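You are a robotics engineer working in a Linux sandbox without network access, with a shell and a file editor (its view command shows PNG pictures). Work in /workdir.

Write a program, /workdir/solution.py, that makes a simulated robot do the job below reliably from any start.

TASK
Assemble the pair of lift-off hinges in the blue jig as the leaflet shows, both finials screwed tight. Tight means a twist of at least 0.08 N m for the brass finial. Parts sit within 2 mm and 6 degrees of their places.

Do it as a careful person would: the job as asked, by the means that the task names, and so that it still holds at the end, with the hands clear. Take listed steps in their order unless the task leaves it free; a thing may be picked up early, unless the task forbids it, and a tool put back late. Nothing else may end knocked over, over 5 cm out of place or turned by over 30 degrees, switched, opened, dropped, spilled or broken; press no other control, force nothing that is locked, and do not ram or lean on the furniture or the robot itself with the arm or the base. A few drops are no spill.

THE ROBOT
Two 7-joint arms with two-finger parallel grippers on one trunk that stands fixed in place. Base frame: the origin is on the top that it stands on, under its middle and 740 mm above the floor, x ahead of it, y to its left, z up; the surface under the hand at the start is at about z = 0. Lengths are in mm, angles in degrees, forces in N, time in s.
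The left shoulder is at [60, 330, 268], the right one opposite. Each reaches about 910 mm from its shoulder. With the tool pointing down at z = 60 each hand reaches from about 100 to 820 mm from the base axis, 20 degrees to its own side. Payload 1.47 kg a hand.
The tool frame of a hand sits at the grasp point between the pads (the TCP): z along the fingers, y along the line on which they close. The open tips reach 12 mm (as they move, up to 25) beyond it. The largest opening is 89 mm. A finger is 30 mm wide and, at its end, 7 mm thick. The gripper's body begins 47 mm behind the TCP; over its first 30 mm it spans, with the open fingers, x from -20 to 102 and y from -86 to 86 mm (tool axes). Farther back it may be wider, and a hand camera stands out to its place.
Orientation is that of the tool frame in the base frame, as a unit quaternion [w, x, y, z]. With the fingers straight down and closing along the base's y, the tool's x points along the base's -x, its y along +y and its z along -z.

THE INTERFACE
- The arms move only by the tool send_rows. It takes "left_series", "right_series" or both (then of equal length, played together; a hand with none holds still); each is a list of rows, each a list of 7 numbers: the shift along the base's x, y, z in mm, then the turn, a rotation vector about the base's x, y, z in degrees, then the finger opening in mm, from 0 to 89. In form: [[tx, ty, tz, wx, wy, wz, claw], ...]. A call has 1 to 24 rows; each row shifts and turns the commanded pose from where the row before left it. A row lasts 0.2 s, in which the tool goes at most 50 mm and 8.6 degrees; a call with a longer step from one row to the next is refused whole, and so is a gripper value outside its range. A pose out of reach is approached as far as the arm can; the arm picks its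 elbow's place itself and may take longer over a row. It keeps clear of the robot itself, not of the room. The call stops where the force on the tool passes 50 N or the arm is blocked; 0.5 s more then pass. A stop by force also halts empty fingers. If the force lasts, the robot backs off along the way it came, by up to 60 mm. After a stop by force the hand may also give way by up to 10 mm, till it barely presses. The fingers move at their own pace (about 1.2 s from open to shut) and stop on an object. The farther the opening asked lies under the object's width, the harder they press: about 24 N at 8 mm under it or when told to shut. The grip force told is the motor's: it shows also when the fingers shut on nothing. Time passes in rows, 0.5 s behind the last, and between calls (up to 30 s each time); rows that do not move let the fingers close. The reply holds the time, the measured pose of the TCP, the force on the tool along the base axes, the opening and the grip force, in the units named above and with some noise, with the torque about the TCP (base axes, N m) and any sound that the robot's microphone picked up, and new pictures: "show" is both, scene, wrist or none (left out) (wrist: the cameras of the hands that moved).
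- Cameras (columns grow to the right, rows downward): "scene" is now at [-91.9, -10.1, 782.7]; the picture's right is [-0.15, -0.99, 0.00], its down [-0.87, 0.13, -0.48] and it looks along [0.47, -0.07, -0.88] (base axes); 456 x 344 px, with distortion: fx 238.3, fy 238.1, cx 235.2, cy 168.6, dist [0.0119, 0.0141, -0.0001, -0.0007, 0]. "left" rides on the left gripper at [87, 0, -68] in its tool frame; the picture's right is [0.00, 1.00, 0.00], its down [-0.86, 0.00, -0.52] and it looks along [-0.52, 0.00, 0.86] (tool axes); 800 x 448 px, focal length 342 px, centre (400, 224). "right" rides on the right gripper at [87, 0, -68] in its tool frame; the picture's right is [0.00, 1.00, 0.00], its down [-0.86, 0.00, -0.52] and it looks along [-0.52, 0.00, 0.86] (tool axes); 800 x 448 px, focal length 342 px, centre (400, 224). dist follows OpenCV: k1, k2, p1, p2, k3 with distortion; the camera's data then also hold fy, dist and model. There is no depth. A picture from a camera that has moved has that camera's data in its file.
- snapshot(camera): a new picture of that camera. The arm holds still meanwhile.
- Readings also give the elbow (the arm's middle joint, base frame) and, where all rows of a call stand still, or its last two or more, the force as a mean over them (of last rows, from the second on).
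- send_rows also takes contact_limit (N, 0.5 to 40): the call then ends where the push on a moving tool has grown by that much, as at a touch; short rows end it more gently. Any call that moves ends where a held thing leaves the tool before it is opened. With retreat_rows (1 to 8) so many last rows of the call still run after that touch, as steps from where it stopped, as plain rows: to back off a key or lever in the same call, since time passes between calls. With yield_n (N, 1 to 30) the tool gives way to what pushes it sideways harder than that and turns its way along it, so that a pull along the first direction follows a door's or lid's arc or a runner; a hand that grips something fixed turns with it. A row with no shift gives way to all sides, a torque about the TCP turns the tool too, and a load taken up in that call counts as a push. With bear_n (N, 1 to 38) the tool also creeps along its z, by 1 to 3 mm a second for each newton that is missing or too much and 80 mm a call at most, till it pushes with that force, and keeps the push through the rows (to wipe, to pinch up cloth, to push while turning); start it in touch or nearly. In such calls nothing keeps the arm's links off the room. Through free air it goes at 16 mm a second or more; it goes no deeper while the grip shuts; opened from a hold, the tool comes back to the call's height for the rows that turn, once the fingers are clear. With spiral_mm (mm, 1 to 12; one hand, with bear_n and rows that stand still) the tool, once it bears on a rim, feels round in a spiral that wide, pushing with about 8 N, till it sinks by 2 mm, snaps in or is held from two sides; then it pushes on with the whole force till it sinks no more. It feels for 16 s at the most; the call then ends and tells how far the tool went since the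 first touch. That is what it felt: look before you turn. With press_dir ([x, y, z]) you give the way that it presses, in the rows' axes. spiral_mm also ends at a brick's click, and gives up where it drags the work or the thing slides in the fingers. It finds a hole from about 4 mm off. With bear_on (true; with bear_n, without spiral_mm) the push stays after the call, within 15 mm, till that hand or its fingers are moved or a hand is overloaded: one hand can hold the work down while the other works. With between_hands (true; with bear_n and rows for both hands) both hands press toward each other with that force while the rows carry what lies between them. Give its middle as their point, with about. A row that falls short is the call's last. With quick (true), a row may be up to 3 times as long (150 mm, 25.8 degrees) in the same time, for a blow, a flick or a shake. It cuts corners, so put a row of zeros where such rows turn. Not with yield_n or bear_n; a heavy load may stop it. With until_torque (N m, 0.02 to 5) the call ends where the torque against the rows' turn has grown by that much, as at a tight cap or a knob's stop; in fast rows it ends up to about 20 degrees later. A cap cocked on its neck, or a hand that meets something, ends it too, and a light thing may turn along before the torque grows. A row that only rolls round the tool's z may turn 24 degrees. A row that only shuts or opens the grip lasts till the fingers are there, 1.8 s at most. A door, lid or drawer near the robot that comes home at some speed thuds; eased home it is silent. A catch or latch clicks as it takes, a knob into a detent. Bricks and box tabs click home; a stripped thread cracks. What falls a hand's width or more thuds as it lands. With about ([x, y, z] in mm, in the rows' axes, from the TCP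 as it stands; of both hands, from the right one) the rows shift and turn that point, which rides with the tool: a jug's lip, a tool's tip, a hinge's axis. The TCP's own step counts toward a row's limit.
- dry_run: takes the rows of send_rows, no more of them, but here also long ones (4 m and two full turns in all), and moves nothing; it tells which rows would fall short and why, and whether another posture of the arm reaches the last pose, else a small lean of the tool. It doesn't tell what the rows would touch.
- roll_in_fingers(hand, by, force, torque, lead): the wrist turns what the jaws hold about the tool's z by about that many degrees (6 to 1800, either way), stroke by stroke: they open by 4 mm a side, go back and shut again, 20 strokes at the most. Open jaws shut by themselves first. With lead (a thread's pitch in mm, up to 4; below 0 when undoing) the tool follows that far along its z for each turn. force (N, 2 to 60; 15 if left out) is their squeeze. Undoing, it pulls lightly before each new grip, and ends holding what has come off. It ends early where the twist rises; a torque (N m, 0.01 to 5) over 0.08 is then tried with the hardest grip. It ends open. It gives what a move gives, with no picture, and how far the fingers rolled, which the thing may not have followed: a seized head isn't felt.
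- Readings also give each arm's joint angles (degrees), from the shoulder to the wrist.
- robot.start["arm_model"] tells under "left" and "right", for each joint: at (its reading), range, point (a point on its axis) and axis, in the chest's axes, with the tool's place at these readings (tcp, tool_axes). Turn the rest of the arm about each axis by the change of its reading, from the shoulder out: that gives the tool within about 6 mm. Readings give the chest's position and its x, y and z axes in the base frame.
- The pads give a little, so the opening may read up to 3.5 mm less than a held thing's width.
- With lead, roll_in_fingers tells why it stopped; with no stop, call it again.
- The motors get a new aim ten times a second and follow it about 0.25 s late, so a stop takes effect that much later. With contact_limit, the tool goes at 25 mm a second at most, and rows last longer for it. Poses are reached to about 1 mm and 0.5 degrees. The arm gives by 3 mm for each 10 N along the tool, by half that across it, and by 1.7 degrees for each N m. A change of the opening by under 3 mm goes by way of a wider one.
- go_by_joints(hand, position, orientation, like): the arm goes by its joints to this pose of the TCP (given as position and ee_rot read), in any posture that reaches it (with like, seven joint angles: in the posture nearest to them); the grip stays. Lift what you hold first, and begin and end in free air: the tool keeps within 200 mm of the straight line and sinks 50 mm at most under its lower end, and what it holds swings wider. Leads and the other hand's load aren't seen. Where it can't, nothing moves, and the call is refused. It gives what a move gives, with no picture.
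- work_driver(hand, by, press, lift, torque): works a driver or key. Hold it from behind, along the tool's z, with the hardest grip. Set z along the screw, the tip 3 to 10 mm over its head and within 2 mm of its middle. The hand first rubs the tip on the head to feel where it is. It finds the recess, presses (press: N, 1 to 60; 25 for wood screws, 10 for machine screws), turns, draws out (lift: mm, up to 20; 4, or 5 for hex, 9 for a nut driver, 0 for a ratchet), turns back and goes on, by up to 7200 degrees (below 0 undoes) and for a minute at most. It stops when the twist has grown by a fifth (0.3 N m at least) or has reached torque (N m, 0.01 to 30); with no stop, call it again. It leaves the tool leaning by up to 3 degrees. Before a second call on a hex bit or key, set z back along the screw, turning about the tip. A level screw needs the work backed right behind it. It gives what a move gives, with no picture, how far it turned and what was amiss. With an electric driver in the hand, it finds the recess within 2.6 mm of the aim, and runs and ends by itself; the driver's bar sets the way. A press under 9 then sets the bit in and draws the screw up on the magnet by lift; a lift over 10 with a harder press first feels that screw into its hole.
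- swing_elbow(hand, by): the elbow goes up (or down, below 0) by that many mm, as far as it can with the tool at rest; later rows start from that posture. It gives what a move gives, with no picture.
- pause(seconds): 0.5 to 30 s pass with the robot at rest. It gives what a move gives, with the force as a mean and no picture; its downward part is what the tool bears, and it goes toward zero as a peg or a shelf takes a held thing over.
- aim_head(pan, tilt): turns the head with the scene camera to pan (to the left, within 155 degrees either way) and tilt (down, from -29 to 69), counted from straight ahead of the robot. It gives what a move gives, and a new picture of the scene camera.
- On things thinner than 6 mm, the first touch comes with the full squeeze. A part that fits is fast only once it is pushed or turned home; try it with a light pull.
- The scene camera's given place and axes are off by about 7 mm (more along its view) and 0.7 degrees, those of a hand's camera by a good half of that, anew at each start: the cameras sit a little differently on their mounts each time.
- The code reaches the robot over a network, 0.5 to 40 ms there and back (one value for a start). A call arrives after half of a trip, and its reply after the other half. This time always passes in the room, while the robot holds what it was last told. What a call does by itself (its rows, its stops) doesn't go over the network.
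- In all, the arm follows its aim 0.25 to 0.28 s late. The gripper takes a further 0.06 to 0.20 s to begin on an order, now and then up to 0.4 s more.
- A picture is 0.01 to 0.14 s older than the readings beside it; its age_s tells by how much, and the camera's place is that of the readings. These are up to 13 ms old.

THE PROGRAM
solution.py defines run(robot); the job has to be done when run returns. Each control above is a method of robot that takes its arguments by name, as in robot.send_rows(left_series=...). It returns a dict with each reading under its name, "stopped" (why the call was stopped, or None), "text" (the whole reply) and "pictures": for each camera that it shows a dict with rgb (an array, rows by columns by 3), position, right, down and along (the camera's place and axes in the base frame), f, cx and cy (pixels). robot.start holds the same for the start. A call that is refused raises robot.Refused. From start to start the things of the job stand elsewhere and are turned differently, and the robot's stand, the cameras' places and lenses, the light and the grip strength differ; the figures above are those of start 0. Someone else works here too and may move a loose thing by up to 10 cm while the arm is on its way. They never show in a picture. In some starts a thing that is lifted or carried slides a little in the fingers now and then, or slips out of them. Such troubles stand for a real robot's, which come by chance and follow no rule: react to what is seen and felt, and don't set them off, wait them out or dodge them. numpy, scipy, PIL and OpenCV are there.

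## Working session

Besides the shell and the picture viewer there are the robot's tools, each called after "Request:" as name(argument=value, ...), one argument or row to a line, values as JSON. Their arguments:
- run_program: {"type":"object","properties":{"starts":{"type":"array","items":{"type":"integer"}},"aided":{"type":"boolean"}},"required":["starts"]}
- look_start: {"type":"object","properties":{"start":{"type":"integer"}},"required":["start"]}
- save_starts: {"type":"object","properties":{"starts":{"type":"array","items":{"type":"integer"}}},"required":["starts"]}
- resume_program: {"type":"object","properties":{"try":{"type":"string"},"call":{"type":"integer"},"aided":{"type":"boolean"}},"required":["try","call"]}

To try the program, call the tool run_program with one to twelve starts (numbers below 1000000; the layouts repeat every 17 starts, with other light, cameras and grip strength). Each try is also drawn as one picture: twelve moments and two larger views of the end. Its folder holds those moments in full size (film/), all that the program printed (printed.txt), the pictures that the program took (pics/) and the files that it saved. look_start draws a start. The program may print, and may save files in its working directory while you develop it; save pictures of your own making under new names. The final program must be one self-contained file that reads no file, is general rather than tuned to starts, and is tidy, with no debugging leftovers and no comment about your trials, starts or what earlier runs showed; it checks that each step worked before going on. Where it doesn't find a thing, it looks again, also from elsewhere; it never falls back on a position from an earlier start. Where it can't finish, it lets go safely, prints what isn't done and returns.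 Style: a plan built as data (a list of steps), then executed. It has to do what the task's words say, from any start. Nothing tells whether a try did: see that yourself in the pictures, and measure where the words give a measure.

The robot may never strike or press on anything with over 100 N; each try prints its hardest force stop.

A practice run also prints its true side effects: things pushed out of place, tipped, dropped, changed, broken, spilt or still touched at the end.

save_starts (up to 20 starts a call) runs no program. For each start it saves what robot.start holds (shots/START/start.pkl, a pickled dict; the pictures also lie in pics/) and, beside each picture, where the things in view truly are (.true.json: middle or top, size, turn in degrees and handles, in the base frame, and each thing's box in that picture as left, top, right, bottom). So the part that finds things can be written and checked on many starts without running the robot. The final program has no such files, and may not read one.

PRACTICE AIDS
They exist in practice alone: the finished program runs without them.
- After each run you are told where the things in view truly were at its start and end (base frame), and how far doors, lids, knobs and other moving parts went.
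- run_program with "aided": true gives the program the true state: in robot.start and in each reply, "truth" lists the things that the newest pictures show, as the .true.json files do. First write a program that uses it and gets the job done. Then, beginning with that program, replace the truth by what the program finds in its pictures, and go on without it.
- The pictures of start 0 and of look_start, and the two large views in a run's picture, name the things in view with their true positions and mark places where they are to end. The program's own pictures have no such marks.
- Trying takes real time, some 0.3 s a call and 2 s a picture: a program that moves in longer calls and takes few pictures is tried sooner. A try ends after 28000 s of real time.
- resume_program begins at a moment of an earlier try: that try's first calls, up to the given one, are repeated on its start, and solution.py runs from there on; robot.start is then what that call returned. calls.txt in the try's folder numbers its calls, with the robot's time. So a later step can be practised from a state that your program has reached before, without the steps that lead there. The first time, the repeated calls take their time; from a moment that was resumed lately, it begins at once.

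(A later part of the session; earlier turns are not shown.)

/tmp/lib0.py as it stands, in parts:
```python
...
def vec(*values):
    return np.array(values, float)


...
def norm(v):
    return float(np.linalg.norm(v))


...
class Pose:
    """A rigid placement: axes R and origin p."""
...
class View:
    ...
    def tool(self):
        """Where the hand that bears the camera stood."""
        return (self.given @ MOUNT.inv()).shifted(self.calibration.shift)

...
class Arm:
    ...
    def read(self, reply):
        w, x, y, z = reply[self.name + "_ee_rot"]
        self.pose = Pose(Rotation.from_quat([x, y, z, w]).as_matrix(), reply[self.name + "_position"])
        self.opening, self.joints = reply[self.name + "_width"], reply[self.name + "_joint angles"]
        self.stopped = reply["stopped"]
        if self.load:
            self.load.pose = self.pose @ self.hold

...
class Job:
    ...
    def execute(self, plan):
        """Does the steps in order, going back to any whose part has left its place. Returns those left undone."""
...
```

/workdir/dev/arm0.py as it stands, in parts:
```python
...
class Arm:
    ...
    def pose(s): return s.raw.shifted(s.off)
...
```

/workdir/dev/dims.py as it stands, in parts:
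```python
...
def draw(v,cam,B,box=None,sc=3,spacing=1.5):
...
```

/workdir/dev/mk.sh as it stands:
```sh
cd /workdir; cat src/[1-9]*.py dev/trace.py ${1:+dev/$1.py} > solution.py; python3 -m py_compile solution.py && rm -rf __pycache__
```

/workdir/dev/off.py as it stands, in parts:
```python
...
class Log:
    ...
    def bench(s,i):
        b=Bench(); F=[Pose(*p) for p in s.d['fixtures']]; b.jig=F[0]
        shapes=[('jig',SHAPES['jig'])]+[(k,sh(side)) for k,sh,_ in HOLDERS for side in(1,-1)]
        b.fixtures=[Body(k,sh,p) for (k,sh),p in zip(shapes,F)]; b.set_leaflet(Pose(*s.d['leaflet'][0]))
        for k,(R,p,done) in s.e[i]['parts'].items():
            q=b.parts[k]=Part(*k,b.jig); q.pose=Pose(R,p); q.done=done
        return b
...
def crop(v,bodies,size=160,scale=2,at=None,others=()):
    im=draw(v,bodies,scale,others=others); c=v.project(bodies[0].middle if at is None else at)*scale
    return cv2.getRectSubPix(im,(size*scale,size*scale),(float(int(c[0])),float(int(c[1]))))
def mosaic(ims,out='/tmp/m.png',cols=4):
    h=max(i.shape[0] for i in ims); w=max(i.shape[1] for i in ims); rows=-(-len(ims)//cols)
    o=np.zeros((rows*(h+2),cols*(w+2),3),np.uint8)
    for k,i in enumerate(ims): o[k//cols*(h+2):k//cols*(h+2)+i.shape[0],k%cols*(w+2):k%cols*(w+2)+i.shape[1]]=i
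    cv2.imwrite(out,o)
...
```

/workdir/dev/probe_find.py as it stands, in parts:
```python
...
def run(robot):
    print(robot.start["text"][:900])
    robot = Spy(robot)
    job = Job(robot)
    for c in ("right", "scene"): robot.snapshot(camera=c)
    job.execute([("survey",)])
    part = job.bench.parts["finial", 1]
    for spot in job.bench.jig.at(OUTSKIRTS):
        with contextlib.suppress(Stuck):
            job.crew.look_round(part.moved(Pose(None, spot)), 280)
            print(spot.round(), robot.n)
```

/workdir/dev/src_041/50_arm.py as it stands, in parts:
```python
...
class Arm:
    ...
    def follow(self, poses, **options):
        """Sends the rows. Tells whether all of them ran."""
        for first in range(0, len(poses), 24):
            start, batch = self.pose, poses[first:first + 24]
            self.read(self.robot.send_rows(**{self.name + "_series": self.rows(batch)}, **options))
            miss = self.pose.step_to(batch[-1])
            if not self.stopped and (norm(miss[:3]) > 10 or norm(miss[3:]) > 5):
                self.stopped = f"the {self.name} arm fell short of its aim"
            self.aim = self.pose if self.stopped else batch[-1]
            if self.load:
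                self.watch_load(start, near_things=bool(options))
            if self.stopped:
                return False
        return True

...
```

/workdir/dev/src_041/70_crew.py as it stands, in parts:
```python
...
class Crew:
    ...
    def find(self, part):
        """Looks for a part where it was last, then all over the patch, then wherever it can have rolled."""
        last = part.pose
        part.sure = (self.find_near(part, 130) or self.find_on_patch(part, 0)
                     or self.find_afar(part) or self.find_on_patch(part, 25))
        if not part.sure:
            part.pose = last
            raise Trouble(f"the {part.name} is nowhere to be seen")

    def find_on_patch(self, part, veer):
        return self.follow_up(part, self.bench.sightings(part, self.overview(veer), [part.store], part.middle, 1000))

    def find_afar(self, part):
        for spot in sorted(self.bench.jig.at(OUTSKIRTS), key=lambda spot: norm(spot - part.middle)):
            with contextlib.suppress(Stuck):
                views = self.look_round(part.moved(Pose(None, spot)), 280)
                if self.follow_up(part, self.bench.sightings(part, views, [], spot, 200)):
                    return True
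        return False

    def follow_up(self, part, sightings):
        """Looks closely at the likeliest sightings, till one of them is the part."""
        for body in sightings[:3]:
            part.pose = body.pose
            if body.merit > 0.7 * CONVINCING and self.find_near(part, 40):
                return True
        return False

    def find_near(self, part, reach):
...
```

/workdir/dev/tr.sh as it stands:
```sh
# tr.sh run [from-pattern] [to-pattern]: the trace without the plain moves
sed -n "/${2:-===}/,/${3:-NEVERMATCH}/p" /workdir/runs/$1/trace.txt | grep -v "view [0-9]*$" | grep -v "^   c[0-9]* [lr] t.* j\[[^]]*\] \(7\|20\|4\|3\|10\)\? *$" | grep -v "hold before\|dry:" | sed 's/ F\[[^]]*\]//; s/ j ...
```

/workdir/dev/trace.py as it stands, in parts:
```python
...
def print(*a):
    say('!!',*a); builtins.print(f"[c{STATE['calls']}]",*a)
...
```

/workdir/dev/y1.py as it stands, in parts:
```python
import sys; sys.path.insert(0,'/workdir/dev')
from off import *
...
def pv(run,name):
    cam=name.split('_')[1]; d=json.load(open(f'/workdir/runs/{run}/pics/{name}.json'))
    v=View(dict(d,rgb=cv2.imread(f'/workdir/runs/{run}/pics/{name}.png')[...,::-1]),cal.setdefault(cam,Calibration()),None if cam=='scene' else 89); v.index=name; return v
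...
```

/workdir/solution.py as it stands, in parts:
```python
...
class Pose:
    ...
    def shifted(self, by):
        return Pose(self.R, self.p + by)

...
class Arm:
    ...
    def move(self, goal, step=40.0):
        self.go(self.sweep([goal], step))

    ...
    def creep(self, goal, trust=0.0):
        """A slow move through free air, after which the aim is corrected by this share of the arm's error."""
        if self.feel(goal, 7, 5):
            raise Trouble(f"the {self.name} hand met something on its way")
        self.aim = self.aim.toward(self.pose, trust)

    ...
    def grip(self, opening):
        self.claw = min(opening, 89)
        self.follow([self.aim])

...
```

```bash
cd /workdir && sed -n '/ c803 real/,/ c1103 real/p' runs/045_start124/trace.txt | grep "recognise\|approach\|^!!\|set_down" | sed 's/([0-9.]*s)//; s/  */ /g; s/\.0\([], ]\)/\1/g; s/| true.*//' | cut -c1-110 | head -40; grep -m1 "leaflet" runs/045_start124/trace.txt
```

```text
 recognise True finial mid [ 379. -159.5 8.3] tilt 90 az -163 
!! screw: no arm finds a way there
 recognise True finial mid [ 379.6 -159.8 8.5] tilt 89.9 az -163 
!! screw: no arm finds a way there
 recognise True finial mid [ 379.8 -159.7 8.5] tilt 89.8 az -163 
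 approach right use 4 cost 9.1 open 0 stroke [ 3.82 21.67 0. ] room 3.3 
 recognise True finial mid [ 380.2 -142.4 8.3] tilt 90 az -171 
 approach left use 4 cost 8.4 open 0 stroke [15.28 86.66 0. ] room 4.8 
 recognise True finial mid [ 378.3 -112.9 8.3] tilt 90 az -136 
 approach right use 4 cost 11.6 open 0 stroke [ 7.52 -20.67 0. ] room 3.5 
 recognise True finial mid [ 378.6 -125.2 8.3] tilt 90 az -154 
 approach right use 4 cost 10 open 0 stroke [16.32 92.57 0. ] room 5.9 
 recognise True finial mid [387.4 -36.3 8.3] tilt 90 az -129 
 approach right use 4 cost 6.5 open 0 stroke [11.63 31.95 0. ] room 6.2 
 recognise True finial mid [390.9 -8.3 8.3] tilt 90 az -152 
 approach left use 4 cost 6.9 open 0 stroke [12.26 10.28 0. ] room 2.3 
 recognise True finial mid [400.4 -4.4 8.3] tilt 90 az -160 
 approach right use 4 cost 5.7 open 0 stroke [ -2.78 -15.76 0. ] room 8 
 recognise True finial mid [403. -15.1 8.3] tilt 90 az -167 
 approach left use 4 cost 6 open 0 stroke [ 3.82 21.67 0. ] room 7.6 
 recognise True finial mid [401.5 1.8 8.3] tilt 90 az -174 
 approach left use 4 cost 6.2 open 0 stroke [ 0. 76. 0.] room 7.3 
 recognise True finial mid [402.7 71.7 8.3] tilt 90 az 175 
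 approach left use 3 cost 1.9 open 33 stroke None room 3.6 
!! screw: the right finial cannot be taken as assembly needs it
  leaflet [432.  -50.7   5.4] r[ 2.2 29.4 -8.5] (3.5s)
```

```bash
cd /workdir && python3 - <<'EOF'
p='/workdir/src/70_crew.py'; s=open(p).read()
old=s[s.index('        """Looks for a part where it was last'):s.index('        if not part.sure:\n            part.pose = last')]
s=s.replace(old,'''        """Looks for a part where it was last, all over the patch, wherever it can have rolled, and at its station."""
        last = part.pose
        part.sure = (self.find_near(part, 130) or self.find_on_patch(part, 0) or self.find_afar(part)
                     or self.find_at_station(part) or self.find_on_patch(part, 25))
''')
s=s.replace('''    def follow_up(self, part, sightings):''','''    def find_at_station(self, part):
        part.pose = part.goal
        return self.find_near(part, 40)

    def follow_up(self, part, sightings):''')
open(p,'w').write(s)
EOF
diff -r src dev/src_041; python3 dev/lint.py
cat > dev/probe_top.py <<'EOF'

# ---- probe: the finial is let fall onto its hinge; only the look at the station may find it
def _run(robot):
    job=Job(robot); job.execute([("survey",)])
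    for p in job.bench.parts.values():
        if p.kind!='finial': p.pose,p.done,p.sure=p.goal,True,True
    job.bench.parts['finial',-1].pose=Pose(None,(401,-329,0))
    f=job.bench.parts['finial',1]; f.pose,f.sure=Pose(None,(150,-200,0)),False
    Crew.find_afar=lambda s,p:False; Crew.find_on_patch=lambda s,p,v:False
    print('undone',job.execute([("screw",("finial",1)),("check",("finial",1))]))
EOF
sh dev/mk.sh probe_top
```

```text
diff -r src/70_crew.py dev/src_041/70_crew.py
168c168
<         """Looks for a part where it was last, all over the patch, wherever it can have rolled, and at its station."""
---
>         """Looks for a part where it was last, then all over the patch, then wherever it can have rolled."""
170,171c170,171
<         part.sure = (self.find_near(part, 130) or self.find_on_patch(part, 0) or self.find_afar(part)
<                      or self.find_at_station(part) or self.find_on_patch(part, 25))
---
>         part.sure = (self.find_near(part, 130) or self.find_on_patch(part, 0)
>                      or self.find_afar(part) or self.find_on_patch(part, 25))
186,189d185
< 
<     def find_at_station(self, part):
<         part.pose = part.goal
<         return self.find_near(part, 40)
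unused ['run']
undefined set()
```

Request:
resume_program(
  try="041_start107",
  call=403,
  aided=true,
)

```text
start 107: the program ran to its end; ended at 756 s after 98 calls; force stops 0; side effects: none; picture: runs/047_start107/film.png
truly, at the start (base frame, mm): frame leaf middle [350.0, 169.0, 58.0], turned 90.0 degrees; steel pivot pin middle [245.0, 125.0, 46.0], turned -90.0 degrees; door leaf middle [215.0, 285.0, 5.0], turned -58.0 degrees; frame leaf middle [350.0, -309.0, 58.0], turned -90.0 degrees; door leaf middle [177.0, -425.0, 5.0], turned 137.0 degrees; brass finial middle [401.0, -329.0, 13.0], turned 118.0 degrees; leaflet middle [527.0, -65.0, 133.0], turned -99.0 degrees
truly, at the end (base frame, mm): frame leaf middle [330.0, 17.0, 60.0], turned 90.0 degrees; brass bearing ring middle [330.0, -4.0, 60.0], turned -142.0 degrees; door leaf middle [330.0, -20.0, 60.0], turned -89.0 degrees; frame leaf middle [330.0, -157.0, 60.0], turned -90.0 degrees; brass bearing ring middle [330.0, -136.0, 60.0], turned -62.0 degrees; door leaf middle [330.0, -121.0, 60.0], turned 90.0 degrees; brass finial middle [330.0, -4.0, 118.0], turned -88.0 degrees; leaflet middle [527.0, -65.0, 133.0], turned -99.0 degrees; grooved roller middle [310.0, 460.0, 9.0], turned -90.0 degrees; grooved roller middle [242.0, 495.0, 9.0], turned -90.0 degrees; grooved roller middle [310.0, 530.0, 9.0], turned -90.0 degrees; black bridge plate middle [400.0, 520.0, 21.0], turned -90.0 degrees; grooved roller middle [242.0, 565.0, 9.0], turned -90.0 degrees; grooved roller middle [310.0, 600.0, 9.0], turned -90.0 degrees
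[c98] undone []
calls 98 pictures 27 real 321 cpu 56
```

```bash
cd /workdir && cat src/[1-9]*.py > solution.py && d=runs/$(ls runs | tail -1) && sed -n '/=== screw/,$p' $d/trace.txt | grep "recognise\|roll\|final\|^!!" | sed 's/  */ /g' | cut -c1-260
```

```text
 recognise False finial mid [ 150. -200. 13.2] tilt 0.0 az 0 | true [330.0, -4.0, 122.0] yaw 83.0 tilt 0 (0.6s)
 recognise True finial mid [330.1 -3.5 122.8] tilt 0.2 az -38 | true [330.0, -4.0, 122.0] yaw 83.0 tilt 0 (0.6s)
 roll 77 {'stopped': None, 'time': 687.0, 'fingers rolled': 720.0, 'strokes': 6} [330.3, -4.6, 140.4]
 roll 78 {'stopped': 'the twist at the wrist rose to the torque asked for', 'time': 732.9, 'fingers rolled': 520.0, 'strokes': 6} [330.7, -4.8, 140.3]
 recognise True finial mid [330.6 -4.2 118.7] tilt 0.1 az -27 | true [330.0, -4.0, 118.0] yaw -88.0 tilt 0 (0.6s)
 final left frame leaf off [ 0.2 -0.3 0.5] d[ 0.1 0.1 -0.3] sup 0.70 | true [330.0, 17.0, 60.0] yaw 90.0 tilt 0
 final left ring off [0.4 0.4 0.1] d[0.4 0.1 0.4] sup 0.79 | true [330.0, -4.0, 60.0] yaw -142.0 tilt 0
 final left door leaf off [ 0.5 -0.3 0.3] d[ 0.5 0.1 -0.3] sup 0.82 | true [330.0, -20.0, 60.0] yaw -89.0 tilt 0
 final left finial off [ 0.2 -0.1 0.3] d[ 0.2 0.1 -0.1] sup 0.77 | true [330.0, -4.0, 118.0] yaw -88.0 tilt 0 (0.7s)
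!! undone []
```

```bash
cd /workdir && cat src/[1-9]*.py | cmp - solution.py && cp solution.py dev/solution_048.py && grep -c "truth\|pickle\|open(" solution.py; tail -6 solution.py
```

```text
0

def run(robot):
    job = Job(robot)
    undone = job.execute(PLAN) + job.execute([("leave",)])
    if undone:
        print("Not done:", ", ".join(" ".join([step, *(name_of(*key) for key in keys)]) for step, *keys in undone))
```

Request:
run_program(
  starts=[140,141,142,143,144,145],
)

```text
start 140: the program ran to its end; ended at 744 s after 495 calls; force stops 0; side effects: none; picture: runs/048_start140/film.png
truly, at the start (base frame, mm): frame leaf middle [350.0, 319.0, 58.0], turned 90.0 degrees; steel pivot pin middle [245.0, 275.0, 46.0], turned -90.0 degrees; door leaf middle [186.0, 260.0, 5.0], turned 30.0 degrees; frame leaf middle [350.0, -159.0, 58.0], turned -90.0 degrees; door leaf middle [425.0, 4.0, 5.0], turned 168.0 degrees; brass finial middle [200.0, 182.0, 13.0], turned -95.0 degrees; brass finial middle [439.0, -239.0, 13.0], turned 81.0 degrees; leaflet middle [579.0, 33.0, 133.0], turned -91.0 degrees; grooved roller middle [310.0, 610.0, 9.0], turned -90.0 degrees; black bridge plate middle [400.0, 670.0, 21.0], turned -90.0 degrees
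truly, at the end (base frame, mm): frame leaf middle [330.0, 167.0, 60.0], turned 90.0 degrees; brass bearing ring middle [330.0, 146.0, 60.0], turned 123.0 degrees; door leaf middle [330.0, 130.0, 60.0], turned -89.0 degrees; frame leaf middle [330.0, -7.0, 60.0], turned -90.0 degrees; brass bearing ring middle [330.0, 14.0, 60.0], turned -31.0 degrees; door leaf middle [330.0, 30.0, 60.0], turned 91.0 degrees; brass finial middle [330.0, 146.0, 118.0], turned 120.0 degrees; brass finial middle [330.0, 14.0, 118.0], turned -7.0 degrees; grooved roller middle [310.0, 610.0, 9.0], turned -90.0 degrees; grooved roller middle [242.0, 645.0, 9.0], turned -90.0 degrees; grooved roller middle [310.0, 680.0, 9.0], turned -90.0 degrees; black bridge plate middle [400.0, 670.0, 21.0], turned -90.0 degrees; guide pillar middle [185.0, -620.0, 54.0], turned -90.0 degrees; grooved roller middle [242.0, 715.0, 9.0], turned -90.0 degrees; grooved roller middle [310.0, 750.0, 9.0], turned -90.0 degrees; hole punch middle [135.0, -620.0, 29.0], turned -90.0 degrees
seat: the left hand met something on its way
seat: no arm finds a way there

start 141: the program ran to its end; ended at 1166 s after 710 calls; force stops 0; side effects: none; picture: runs/048_start141/film.png
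truly, at the start (base frame, mm): frame leaf middle [350.0, 169.0, 58.0], turned 90.0 degrees; steel pivot pin middle [245.0, 125.0, 46.0], turned -90.0 degrees; door leaf middle [215.0, 285.0, 5.0], turned -58.0 degrees; frame leaf middle [350.0, -309.0, 58.0], turned -90.0 degrees; steel pivot pin middle [245.0, -265.0, 46.0], turned -90.0 degrees; brass bearing ring middle [252.0, -345.0, 27.0], turned -107.0 degrees; door leaf middle [177.0, -425.0, 5.0], turned 137.0 degrees; brass finial middle [401.0, -329.0, 13.0], turned 118.0 degrees; guide pillar middle [185.0, -770.0, 54.0], turned -90.0 degrees; guide pillar middle [185.0, -830.0, 54.0], turned -90.0 degrees; hole punch middle [135.0, -770.0, 29.0], turned -90.0 degrees; leaflet middle [527.0, -65.0, 133.0], turned -99.0 degrees; hole punch middle [135.0, -820.0, 29.0], turned -90.0 degrees; black thumb screw middle [83.0, -785.0, 28.0], turned -90.0 degrees; hole punch middle [135.0, -870.0, 29.0], turned -90.0 degrees
truly, at the end (base frame, mm): frame leaf middle [330.0, 17.0, 60.0], turned 90.0 degrees; brass bearing ring middle [330.0, -4.0, 60.0], turned -130.0 degrees; door leaf middle [330.0, -20.0, 60.0], turned -89.0 degrees; frame leaf middle [330.0, -157.0, 60.0], turned -90.0 degrees; brass bearing ring middle [330.0, -137.0, 60.0], turned -60.0 degrees; door leaf middle [330.0, -121.0, 60.0], turned 91.0 degrees; brass finial middle [330.0, -4.0, 118.0], turned -78.0 degrees; brass finial middle [330.0, -137.0, 118.0], turned 29.0 degrees; grooved roller middle [310.0, 460.0, 9.0], turned -90.0 degrees; grooved roller middle [242.0, 495.0, 9.0], turned -90.0 degrees; grooved roller middle [310.0, 530.0, 9.0], turned -90.0 degrees; black bridge plate middle [400.0, 520.0, 21.0], turned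 -90.0 degrees; grooved roller middle [242.0, 565.0, 9.0], turned -90.0 degrees; grooved roller middle [310.0, 600.0, 9.0], turned -90.0 degrees; guide pillar middle [185.0, -770.0, 54.0], turned -90.0 degrees; hole punch middle [135.0, -770.0, 29.0], turned -90.0 degrees
seat: no arm finds a way there
screw: the left finial has slid in the right hand
screw: the left door leaf is no longer seen in its place

start 142: the program ran to its end; ended at 1090 s after 652 calls; force stops 0; side effects: none; picture: runs/048_start142/film.png
truly, at the start (base frame, mm): frame leaf middle [350.0, 119.0, 58.0], turned 90.0 degrees; door leaf middle [304.0, 231.0, 9.0], turned -18.0 degrees; frame leaf middle [350.0, -359.0, 58.0], turned -90.0 degrees; door leaf middle [421.0, -478.0, 9.0], turned 79.0 degrees; brass finial middle [405.0, -107.0, 13.0], turned -105.0 degrees; leaflet middle [571.0, -81.0, 133.0], turned -96.0 degrees
truly, at the end (base frame, mm): frame leaf middle [330.0, -33.0, 60.0], turned 90.0 degrees; brass bearing ring middle [330.0, -54.0, 60.0], turned -98.0 degrees; door leaf middle [330.0, -70.0, 60.0], turned -89.0 degrees; frame leaf middle [330.0, -207.0, 60.0], turned -90.0 degrees; brass bearing ring middle [330.0, -186.0, 60.0], turned 41.0 degrees; door leaf middle [330.0, -170.0, 60.0], turned 91.0 degrees; brass finial middle [329.0, -54.0, 118.0], turned -36.0 degrees; grooved roller middle [310.0, 410.0, 9.0], turned -90.0 degrees; grooved roller middle [242.0, 445.0, 9.0], turned -90.0 degrees; grooved roller middle [310.0, 480.0, 9.0], turned -90.0 degrees; black bridge plate middle [400.0, 470.0, 21.0], turned -90.0 degrees; grooved roller middle [242.0, 515.0, 9.0], turned -90.0 degrees; grooved roller middle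 [310.0, 550.0, 9.0], turned -90.0 degrees; guide pillar middle [185.0, -820.0, 54.0], turned -90.0 degrees; hole punch middle [135.0, -820.0, 29.0], turned -90.0 degrees; brass thumb nut middle [225.0, 690.0, 9.0], turned -90.0 degrees
screw: the left finial has slid in the right hand
screw: the left door leaf is no longer seen in its place

start 143: the program ran to its end; ended at 829 s after 447 calls; force stops 0; side effects: none; picture: runs/048_start143/film.png
truly, at the start (base frame, mm): frame leaf middle [350.0, 319.0, 58.0], turned 90.0 degrees; steel pivot pin middle [245.0, 275.0, 46.0], turned -90.0 degrees; brass bearing ring middle [237.0, 328.0, 27.0], turned 11.0 degrees; door leaf middle [397.0, 212.0, 9.0], turned -154.0 degrees; frame leaf middle [350.0, -159.0, 58.0], turned -90.0 degrees; door leaf middle [234.0, -273.0, 5.0], turned 83.0 degrees; brass finial middle [382.0, 471.0, 13.0], turned -127.0 degrees; leaflet middle [531.0, 178.0, 133.0], turned -81.0 degrees; grooved roller middle [310.0, 610.0, 9.0], turned -90.0 degrees
truly, at the end (base frame, mm): frame leaf middle [330.0, 167.0, 60.0], turned 90.0 degrees; brass bearing ring middle [330.0, 147.0, 60.0], turned -65.0 degrees; door leaf middle [330.0, 130.0, 60.0], turned -89.0 degrees; frame leaf middle [330.0, -7.0, 60.0], turned -89.0 degrees; brass bearing ring middle [330.0, 14.0, 60.0], turned 123.0 degrees; door leaf middle [330.0, 29.0, 60.0], turned 90.0 degrees; brass finial middle [330.0, 146.0, 118.0], turned -93.0 degrees; brass finial middle [330.0, 13.0, 118.0], turned 151.0 degrees; grooved roller middle [310.0, 610.0, 9.0], turned -90.0 degrees; grooved roller middle [242.0, 645.0, 9.0], turned -90.0 degrees; grooved roller middle [310.0,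 680.0, 9.0], turned -90.0 degrees; black bridge plate middle [400.0, 670.0, 21.0], turned -90.0 degrees; grooved roller middle [242.0, 715.0, 9.0], turned -90.0 degrees; guide pillar middle [185.0, -620.0, 54.0], turned -90.0 degrees; grooved roller middle [310.0, 750.0, 9.0], turned -90.0 degrees; hole punch middle [135.0, -620.0, 29.0], turned -90.0 degrees

start 144: the program ran to its end; ended at 1044 s after 587 calls; force stops 0; side effects: none; picture: runs/048_start144/film.png
truly, at the start (base frame, mm): frame leaf middle [350.0, 169.0, 58.0], turned 90.0 degrees; door leaf middle [168.0, 94.0, 5.0], turned 142.0 degrees; frame leaf middle [350.0, -309.0, 58.0], turned -90.0 degrees; door leaf middle [433.0, -415.0, 5.0], turned -25.0 degrees; brass finial middle [443.0, 287.0, 13.0], turned -77.0 degrees; brass finial middle [444.0, -338.0, 8.0], turned 113.0 degrees; leaflet middle [535.0, -105.0, 133.0], turned -95.0 degrees
truly, at the end (base frame, mm): frame leaf middle [330.0, 17.0, 60.0], turned 90.0 degrees; brass bearing ring middle [330.0, -3.0, 60.0], turned -157.0 degrees; door leaf middle [330.0, -20.0, 60.0], turned -89.0 degrees; frame leaf middle [330.0, -157.0, 60.0], turned -90.0 degrees; door leaf middle [330.0, -120.0, 60.0], turned 91.0 degrees; brass finial middle [330.0, -4.0, 118.0], turned 34.0 degrees; grooved roller middle [310.0, 460.0, 9.0], turned -90.0 degrees; grooved roller middle [242.0, 495.0, 9.0], turned -90.0 degrees; grooved roller middle [310.0, 530.0, 9.0], turned -90.0 degrees; black bridge plate middle [400.0, 520.0, 21.0], turned -90.0 degrees; grooved roller middle [242.0, 565.0, 9.0], turned -90.0 degrees; grooved roller middle [310.0, 600.0, 9.0], turned -90.0 degrees; guide pillar middle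 [185.0, -770.0, 54.0], turned -90.0 degrees; hole punch middle [135.0, -770.0, 29.0], turned -90.0 degrees; guide pillar middle [185.0, -830.0, 54.0], turned -90.0 degrees; black thumb screw middle [83.0, -785.0, 28.0], turned -90.0 degrees
seat: the right door leaf has slipped out of the right hand

start 145: the program ran to its end; ended at 886 s after 484 calls; force stops 0; side effects: none; picture: runs/048_start145/film.png
truly, at the start (base frame, mm): frame leaf middle [350.0, 219.0, 58.0], turned 90.0 degrees; door leaf middle [269.0, 81.0, 9.0], turned 24.0 degrees; frame leaf middle [350.0, -259.0, 58.0], turned -90.0 degrees; door leaf middle [393.0, -59.0, 9.0], turned 45.0 degrees; brass finial middle [339.0, -417.0, 13.0], turned 50.0 degrees; leaflet middle [595.0, -96.0, 133.0], turned -91.0 degrees; grooved roller middle [310.0, 510.0, 9.0], turned -90.0 degrees
truly, at the end (base frame, mm): frame leaf middle [330.0, 67.0, 60.0], turned 90.0 degrees; brass bearing ring middle [330.0, 46.0, 60.0], turned -150.0 degrees; door leaf middle [330.0, 30.0, 60.0], turned -89.0 degrees; frame leaf middle [330.0, -107.0, 60.0], turned -90.0 degrees; brass bearing ring middle [330.0, -86.0, 60.0], turned 166.0 degrees; door leaf middle [330.0, -70.0, 60.0], turned 91.0 degrees; brass finial middle [329.0, 46.0, 118.0], turned -43.0 degrees; brass finial middle [330.0, -86.0, 118.0], turned 38.0 degrees; grooved roller middle [310.0, 510.0, 9.0], turned -90.0 degrees; grooved roller middle [242.0, 545.0, 9.0], turned -90.0 degrees; grooved roller middle [310.0, 580.0, 9.0], turned -90.0 degrees; black bridge plate middle [400.0, 570.0, 21.0], turned -90.0 degrees; grooved roller middle [242.0, 615.0, 9.0], turned -90.0 degrees; guide pillar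 middle [185.0, -720.0, 54.0], turned -90.0 degrees; grooved roller middle [310.0, 650.0, 9.0], turned -90.0 degrees; hole punch middle [135.0, -720.0, 29.0], turned -90.0 degrees
screw: the left finial has slipped out of the left hand
```

```bash
cd /workdir && cat > dev/y5.py <<'EOF'
# y5.py run:x:y ... : the last close views of a station, with the goal outlines of ring and finial
import sys; sys.path.insert(0,'/workdir/dev')
from y1 import *
ims=[]
for a in sys.argv[1:]:
    run,x,y=a.split(':'); at=vec(float(x),float(y),80)
    names=sorted((n[:-4] for n in os.listdir(f'/workdir/runs/{run}/pics') if n.endswith('png')),key=lambda n:int(n.split('_')[0]))
    for n in names[-3:]:
        v=pv(run,n); im=crop(v,[],260,1,at=at); cv2.putText(im,run[4:]+' '+n,(3,12),0,.4,(0,255,255)); ims.append(cv2.resize(im,None,fx=1.25,fy=1.25))
mosaic(ims,cols=3)
EOF
python3 dev/y5.py 048_start142:330:-186 048_start144:330:-136; sed -n 385,520p runs/048_start141/calls.txt | awk '{printf "%s:%s ", $1, $4} END {print ""}' | sed 's/send_rows/S/g; s/snapshot/P/g; s/[0-9]*:dry_run //g'; ls runs/048_start141/pics | grep png | sed 's/.png//' | tail -62 | tr '\n' ' '
```

```text
385:S 386:S 387:S 388:S 389:P 390:S 392:S 394:S 395:S 396:P 397:S 398:S 399:S 400:S 401:P 402:S 404:S 405:P 407:S 408:S 409:P 411:S 412:S 413:S 414:P 415:S 416:S 417:S 418:P 420:S 421:P 423:S 424:S 425:P 427:S 428:S 429:S 430:P 432:S 433:S 434:S 435:S 436:S 437:S 438:S 440:S 441:P 443:S 444:P 446:S 447:P 449:S 451:S 452:S 453:P 454:S 455:S 456:S 457:S 458:S 461:S 462:S 464:S 465:P 466:P 467:S 468:S 469:P 470:P 471:S 472:S 473:S 474:S 475:S 476:S 477:P 478:P 479:S 481:S 482:S 484:S 485:P 486:S 487:S 488:S 489:P 490:S 491:S 492:S 493:S 494:P 495:S 497:S 499:S 500:P 502:S 503:P 505:S 506:P 508:S 509:P 511:S 512:P 514:S 515:P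 517:S 518:S 520:S 
466_left 471_right 482_right 485_right 489_right 495_left 508_left 509_right 512_left 513_right 520_right 521_left 528_right 532_right 537_right 544_left 547_left 550_left 553_left 556_left 559_left 565_right 568_right 571_right 574_right 578_right 581_right 586_right 603_right 606_right 611_right 616_right 633_right 636_right 641_right 646_right 651_right 655_right 659_right 669_right 672_right 675_right 679_right 684_right 688_right 691_left 695_right 699_right 708_right 712_right 715_right 718_right 721_right 724_right 728_right 731_right 735_right 739_right 744_right 752_right 756_right 760_right 
```

View /tmp/m.png

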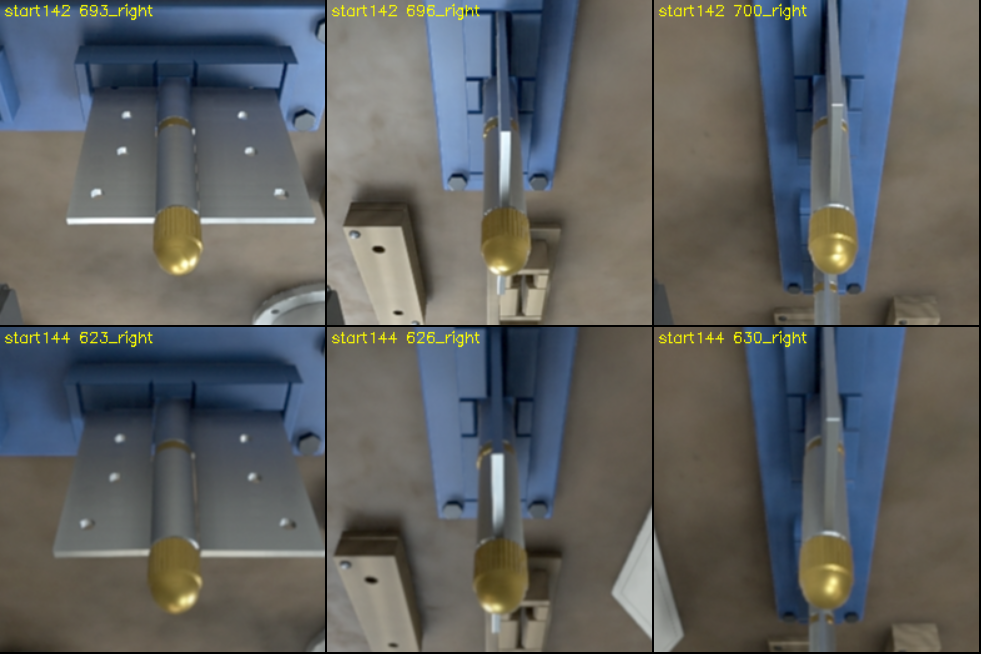

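```bash
cd /workdir && grep -n "roll" runs/048_start141/calls.txt | tr '\n' ' '; python3 - <<'EOF'
import sys; sys.path.insert(0,'/workdir/dev')
from y1 import *
run='048_start141'
names=sorted((n[:-4] for n in os.listdir(f'/workdir/runs/{run}/pics') if n.endswith('png')),key=lambda n:int(n.split('_')[0]))
names=[n for n in names if 425<=int(n.split('_')[0])<=545]
ims=[]
for n in names:
    v=pv(run,n); im=cv2.resize(draw(v,[])[:,130:670],None,fx=.45,fy=.45,interpolation=cv2.INTER_AREA); cv2.putText(im,n,(3,12),0,.45,(0,255,255)); ims.append(im)
mosaic(ims,cols=6)
EOF
```

```text
613:613 902.9 s roll_in_fingers 614:614 948.2 s roll_in_fingers 651:651 1037.6 s roll_in_fingers 652:652 1083.2 s roll_in_fingers 
```

View /tmp/m.png

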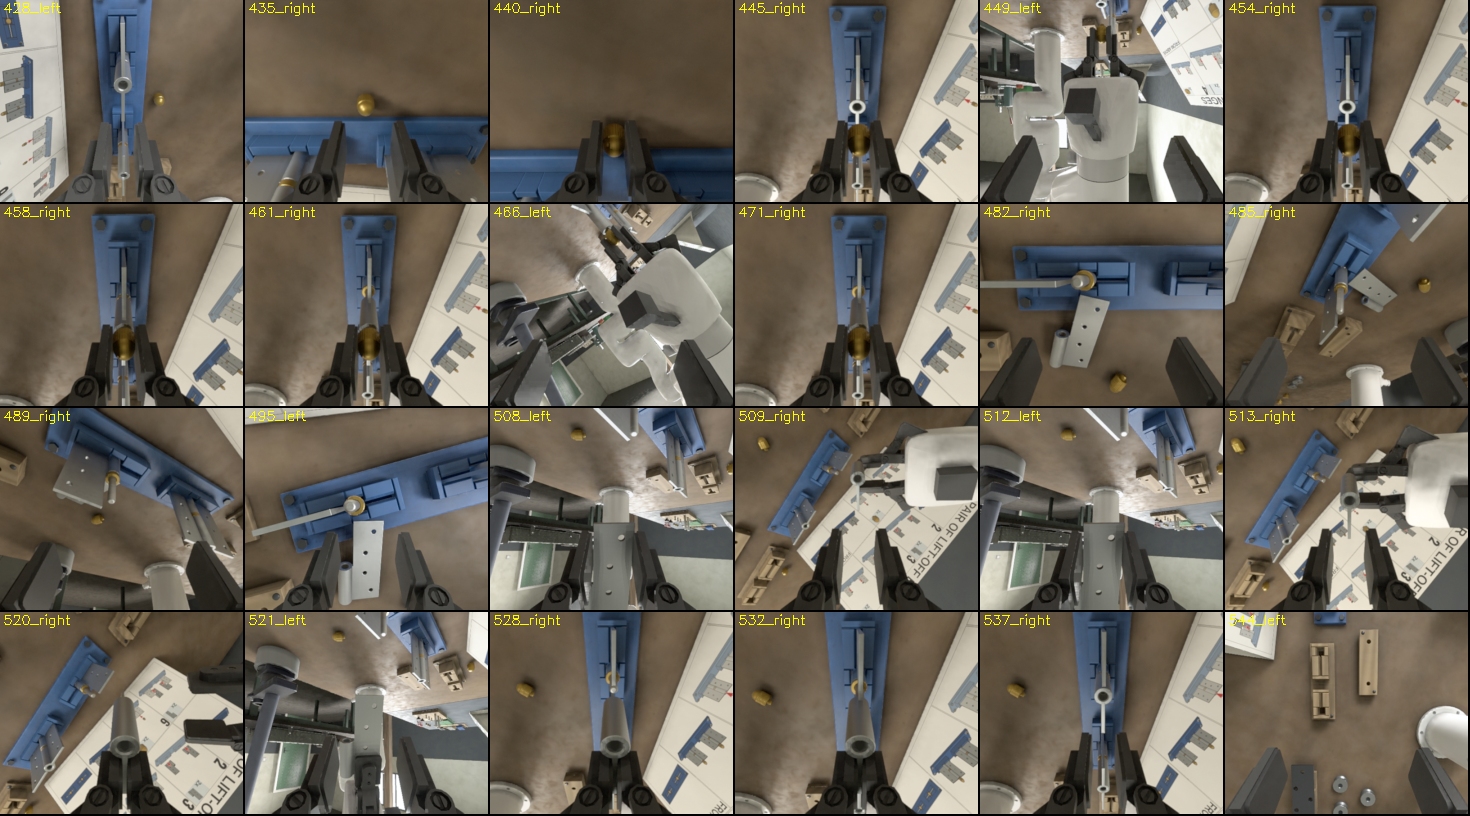

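```bash
cd /workdir && sed -n '/"finial"/p' src/20_shapes.py; python3 - <<'EOF'
import sys; sys.path.insert(0,'/workdir/dev')
from y1 import *
ims=[]
run='048_start142'
names=sorted((n[:-4] for n in os.listdir(f'/workdir/runs/{run}/pics') if n.endswith('png')),key=lambda n:int(n.split('_')[0]))
near=[i for i,n in enumerate(names) if int(n.split('_')[0])>330 and norm(pv(run,n).tool.p-(330,-54,147))<4]
i=near[0]; second=names[i-3:i+4]; print(second)
for run,ns,y in (('048_start141',['440_right','445_right','449_left','458_right','461_right','466_left'],-4),('048_start142',second[:6],-54)):
    for n in ns:
        v=pv(run,n); print(run,n,v.tool.p.round(1))
        at=v.tool.at((0,0,35)) if 'right' in n else vec(330,y,125)
        im=crop(v,[],130,2,at=at); cv2.putText(im,n,(3,12),0,.45,(0,255,255)); ims.append(cv2.resize(im,None,fx=1.3,fy=1.3,interpolation=cv2.INTER_CUBIC))
mosaic(ims,cols=4)
EOF
sed -n 403,428p runs/048_start141/calls.txt | tr '\n' '|'
```

```text
          "knuckle": knuckle_shape(0), "pin": pin_shape(), "ring": ring_shape(), "finial": finial_shape(),
           "ring": "brass", "finial": "brass", "jig": "blue", "leaflet": "paper"}
['371_right', '376_right', '380_right', '384_right', '387_right', '392_left', '397_right']
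048_start141 440_right [270.9 -65.   32.8]
048_start141 445_right [330.   -4.4 171.9]
048_start141 449_left [352.8 121.3 289.5]
048_start141 458_right [329.4  -6.9 143.1]
048_start141 461_right [328.6  -7.2 171.1]
048_start141 466_left [315.  135.9 276.3]
048_start142 371_right [ 405.3 -108.5   79.9]
048_start142 376_right [ 402.8 -107.8   34. ]
048_start142 380_right [329.2 -54.6 174.5]
048_start142 384_right [329.9 -55.8 146. ]
048_start142 387_right [330.1 -54.4 173.3]
048_start142 392_left [353.7  71.1 289. ]
403 546.6 s dry_run|404 550.2 s send_rows|405 550.2 s snapshot|406 550.9 s dry_run|407 556.2 s send_rows|408 557.9 s send_rows|409 557.9 s snapshot|410 558.0 s dry_run|411 563.3 s send_rows|412 565.0 s send_rows|413 565.8 s send_rows|414 565.8 s snapshot|415 567.3 s send_rows|416 568.2 s send_rows|417 569.0 s send_rows|418 569.0 s snapshot|419 569.1 s dry_run|420 570.2 s send_rows|421 570.2 s snapshot|422 570.7 s dry_run|423 576.1 s send_rows|424 576.8 s send_rows|425 576.8 s snapshot|426 576.9 s dry_run|427 582.2 s send_rows|428 583.0 s send_rows|
```

View /tmp/m.png

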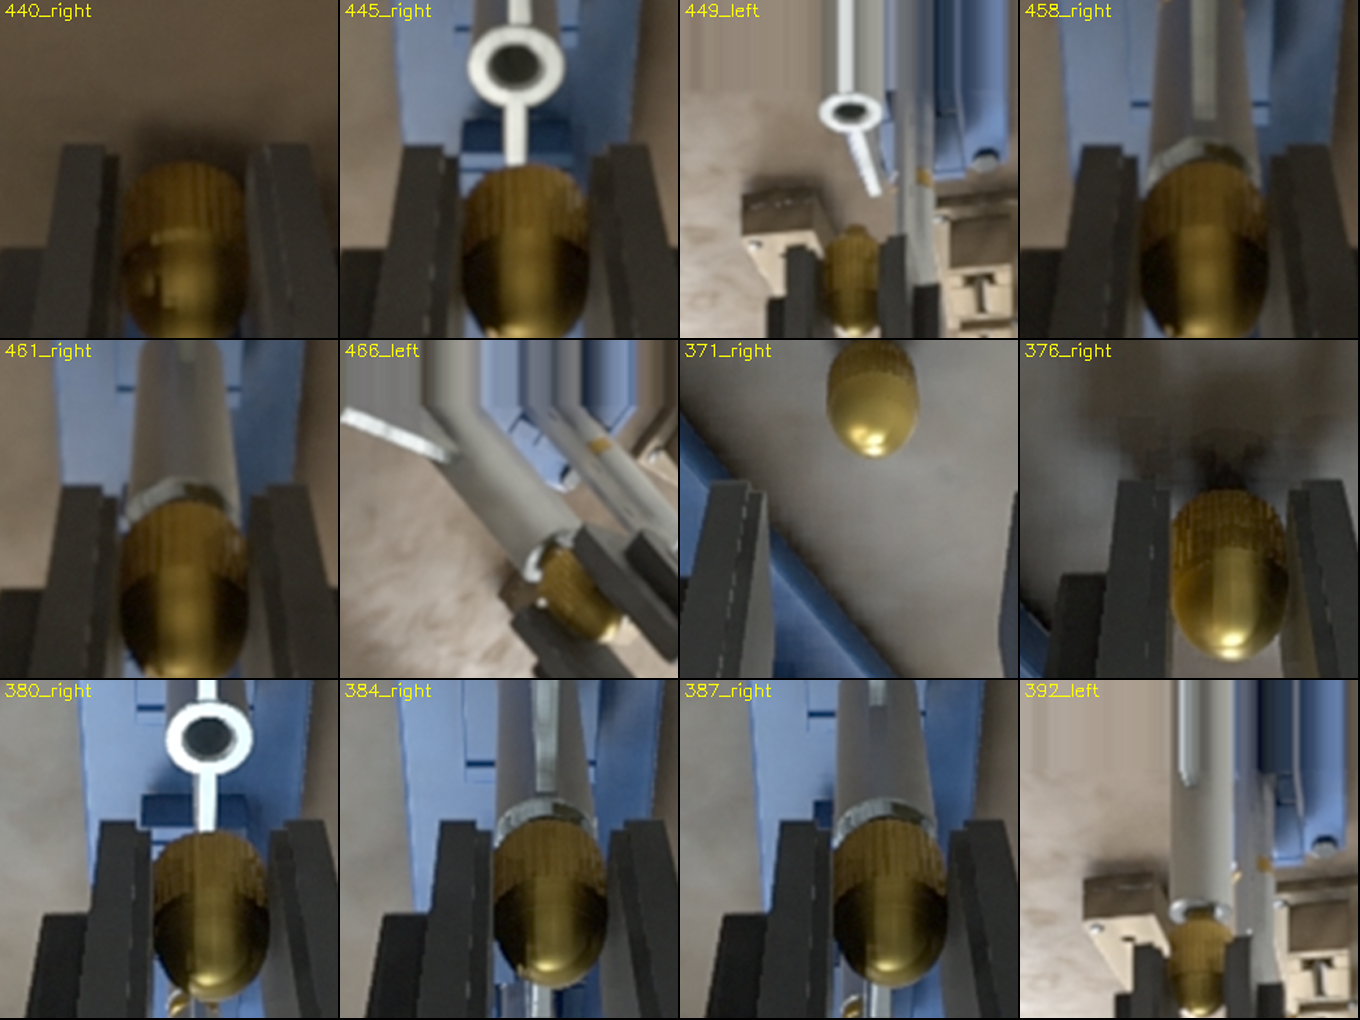

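```bash
cd /workdir && grep -A1 "finial has slid\|finial does not enter\|finial does not take\|finial is not tight" runs/0[2-4]*/printed.txt | sed 's/runs.//; s/.printed.txt//' | cut -c1-110 | head -50; echo; grep -B1 "door leaf is no longer" runs/0[2-4]*/printed.txt | sed 's/runs.//; s/.printed.txt//' | cut -c1-110 | head -20; grep "screw: the .* hand met" runs/0[2-4]*/printed.txt | head; sed -n '/def finial_shape/,/^$/p' src/20_shapes.py
cat > dev/y6.py <<'EOF'
import re,glob,numpy as np
rows=[]
for f in sorted(glob.glob('/workdir/runs/0[34]*/trace.txt')):
    L=open(f).read().split('\n'); screw=False
    for i,l in enumerate(L):
        if l.startswith('==='): screw='screw' in l
        if screw and l.startswith('  short'):
            j=max(k for k in range(i) if L[k].startswith('- carry'))
            seg=L[j:i+1]; d=[float(x.split()[-1]) for x in seg if x.startswith('  drift')]
            H=[np.array(re.search(r'\[(.*?)\]',x)[1].split(),float) for x in seg if x.startswith('  hold')]
            m=re.match(r'  short (\S+) off \[(.*?)\]',l)
            rows.append((f.split('/')[3],any('side view' in x for x in seg),d,(H[-1]-H[0]).round(1),float(m[1])))
print(len(rows),'with side view',sum(r[1] for r in rows))
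for sv in (False,True):
    s=np.array([r[4] for r in rows if r[1]==sv]); print(sv,np.percentile(s,(0,5,50,95,100)))
print('last drift',np.percentile([r[2][-1] for r in rows if len(r[2])>1],(50,90,99,100)))
for r in rows:
    if r[1]: print(*r)
EOF
python3 dev/y6.py | cut -c1-100 | head -50
```

```text
028_start39:[c564] screw: the left finial is not tight
028_start39-[c638] screw: the right finial has slipped out of the right hand
--
029_start59:[c454] screw: the left finial is not tight
029_start59:[c516] screw: the left finial is not tight
029_start59:[c557] screw: the left finial is not tight
029_start59-[c702] screw: the right finial has slipped out of the right hand
--
037_start74:[c650] screw: the left finial is not tight
037_start74-[c695] screw: the right finial has slipped out of the right hand
--
048_start141:screw: the left finial has slid in the right hand
048_start141-screw: the left door leaf is no longer seen in its place
--
048_start142:screw: the left finial has slid in the right hand
048_start142-screw: the left door leaf is no longer seen in its place

048_start141-screw: the left finial has slid in the right hand
048_start141:screw: the left door leaf is no longer seen in its place
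--
048_start142-screw: the left finial has slid in the right hand
048_start142:screw: the left door leaf is no longer seen in its place
def finial_shape():
    shape = Shape()
    shape.rod(0, 6, 3.3, [(3, 0)])
    shape.rod(5, 19, 8.3, [(8.3, 0.8)])
    shape.domes.append((19, 7.5))
    return shape

135 with side view 10
False [3.4  4.   4.5  5.28 6.  ]
True [4.2   4.335 4.95  5.97  6.6  ]
last drift [0.15   0.268  0.5696 0.6   ]
030_start64 True [0.83] [-0.9 -0.2  0. ] 5.1
031_start75 True [2.41] [-0.3  0.1  1.9] 5.1
031_start76 True [1.68] [-0.5 -0.1  1.1] 4.8
031_start79 True [1.57] [ 0.9 -0.3 -0.9] 6.6
036_start83 True [0.81, 0.15] [-0.6  0.  -0.5] 5.0
036_start84 True [0.97, 0.31] [ 0.3 -0.1 -0.9] 5.2
037_start74 True [0.84, 0.2] [-1.1  0.1  0.7] 4.5
038_start73 True [1.35, 0.08] [-1.  -0.3  1.3] 4.2
039_start93 True [0.58, 0.11] [-0.5 -0.5  0.1] 4.9
040_start82 True [1.8, 0.19] [-0.7 -0.1  1.5] 4.9
```

```bash
cd /workdir && cat > dev/probe_catch.py <<'EOF'

# ---- probe: at which height does the finial's stud catch
def run(robot):
    r=Arm(robot,'right'); r.claw=0; top=r.aim
    def tell(tag):
        T=robot.snapshot(camera='right')['truth']
        print(tag,r.pose.p.round(1),[(t['name'],t['foot_top_z'][0]) for t in T if ('door' in t['name'] or 'finial' in t['name']) and t['centre'][1]>-40])
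    for h in (8,6,5,4,3,2,1):
        r.creep(top.shifted((h+4-30)*Z)); r.creep(top.shifted((h-30)*Z)); tell(f'down {h}')
        r.creep(top.shifted((h+8-30)*Z)); tell('   up')
    r.creep(top.shifted(-29*Z)); r.grip(40); r.move(top)
EOF
cat src/[1-9]*.py dev/probe_catch.py > solution.py
```

```text
(no output)
```

Request:
resume_program(
  try="041_start107",
  call=403,
  aided=true,
)

```text
start 107: the program ran to its end; ended at 547 s after 38 calls; force stops 0; side effects: none; picture: runs/049_start107/film.png
truly, at the start (base frame, mm): frame leaf middle [350.0, 169.0, 58.0], turned 90.0 degrees; steel pivot pin middle [245.0, 125.0, 46.0], turned -90.0 degrees; door leaf middle [215.0, 285.0, 5.0], turned -58.0 degrees; frame leaf middle [350.0, -309.0, 58.0], turned -90.0 degrees; door leaf middle [177.0, -425.0, 5.0], turned 137.0 degrees; brass finial middle [401.0, -329.0, 13.0], turned 118.0 degrees; leaflet middle [527.0, -65.0, 133.0], turned -99.0 degrees
truly, at the end (base frame, mm): frame leaf middle [330.0, 17.0, 60.0], turned 89.0 degrees; brass bearing ring middle [330.0, -4.0, 60.0], turned -143.0 degrees; door leaf middle [330.0, -20.0, 60.0], turned -89.0 degrees; frame leaf middle [330.0, -157.0, 60.0], turned -90.0 degrees; door leaf middle [330.0, -121.0, 60.0], turned 90.0 degrees; brass finial middle [284.0, -50.0, 13.0], turned 145.0 degrees; leaflet middle [527.0, -65.0, 133.0], turned -99.0 degrees; grooved roller middle [310.0, 460.0, 9.0], turned -90.0 degrees; grooved roller middle [242.0, 495.0, 9.0], turned -90.0 degrees; grooved roller middle [310.0, 530.0, 9.0], turned -90.0 degrees; black bridge plate middle [400.0, 520.0, 21.0], turned -90.0 degrees; grooved roller middle [242.0, 565.0, 9.0],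 turned -90.0 degrees; grooved roller middle [310.0, 600.0, 9.0], turned -90.0 degrees
down 8 [307.1 -27.4 146.9] [('door leaf', 10.0)]
   up [307.  -27.7 155. ] [('door leaf', 10.0)]
down 6 [308.1 -27.6 143.8] [('door leaf', 10.0)]
   up [308.  -26.9 151.9] [('door leaf', 10.0)]
down 5 [307.2 -27.  144. ] [('door leaf', 10.0)]
   up [306.9 -27.2 151.9] [('door leaf', 10.0)]
down 4 [307.1 -27.4 143.2] [('door leaf', 10.0)]
   up [307.9 -28.  151.6] [('door leaf', 10.0)]
down 3 [307.1 -28.3 141.7] [('door leaf', 10.0)]
   up [306.9 -28.4 149.7] [('door leaf', 10.0)]
down 2 [307.  -28.7 140.2] [('door leaf', 10.0)]
   up [308.  -28.4 149.1] [('door leaf', 10.0)]
down 1 [308.1 -28.  140.3] [('door leaf', 10.0)]
   up [307.2 -27.8 147.9] [('door leaf', 10.0)]
```

```bash
cd /workdir && cp dev/solution_048.py solution.py
```

```text
(no output)
```

```bash
cd /workdir && python3 - <<'EOF'
import os
d='runs/048_start142/'
names=sorted((n[:-4] for n in os.listdir(d+'pics') if n.endswith('png')),key=lambda n:int(n.split('_')[0]))
calls=[l.split() for l in open(d+'calls.txt')]; snaps=[c for c in calls if c[3]=='snapshot']
print(len(names),len(snaps),names[:5])
for n,c in zip(names[::-1],snaps[::-1]):
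    if n[:3] in('376','380','384'): print(n,c)
EOF
cat src/[1-9]*.py dev/probe_catch.py > solution.py
```

```text
142 139 ['000_scene', '000_left', '000_right', '007_scene', '012_left']
384_right ['348', '464.3', 's', 'snapshot']
380_right ['344', '461.2', 's', 'snapshot']
376_right ['340', '457.0', 's', 'snapshot']
```

```bash
cd /workdir && sed -i "s/t\['centre'\]\[1\]>-40/t['centre'][1]>-100/; s/    for h in (8,6/    tell('top')\n    for h in (8,6/" dev/probe_catch.py && cat src/[1-9]*.py dev/probe_catch.py > solution.py
```

```text
(no output)
```

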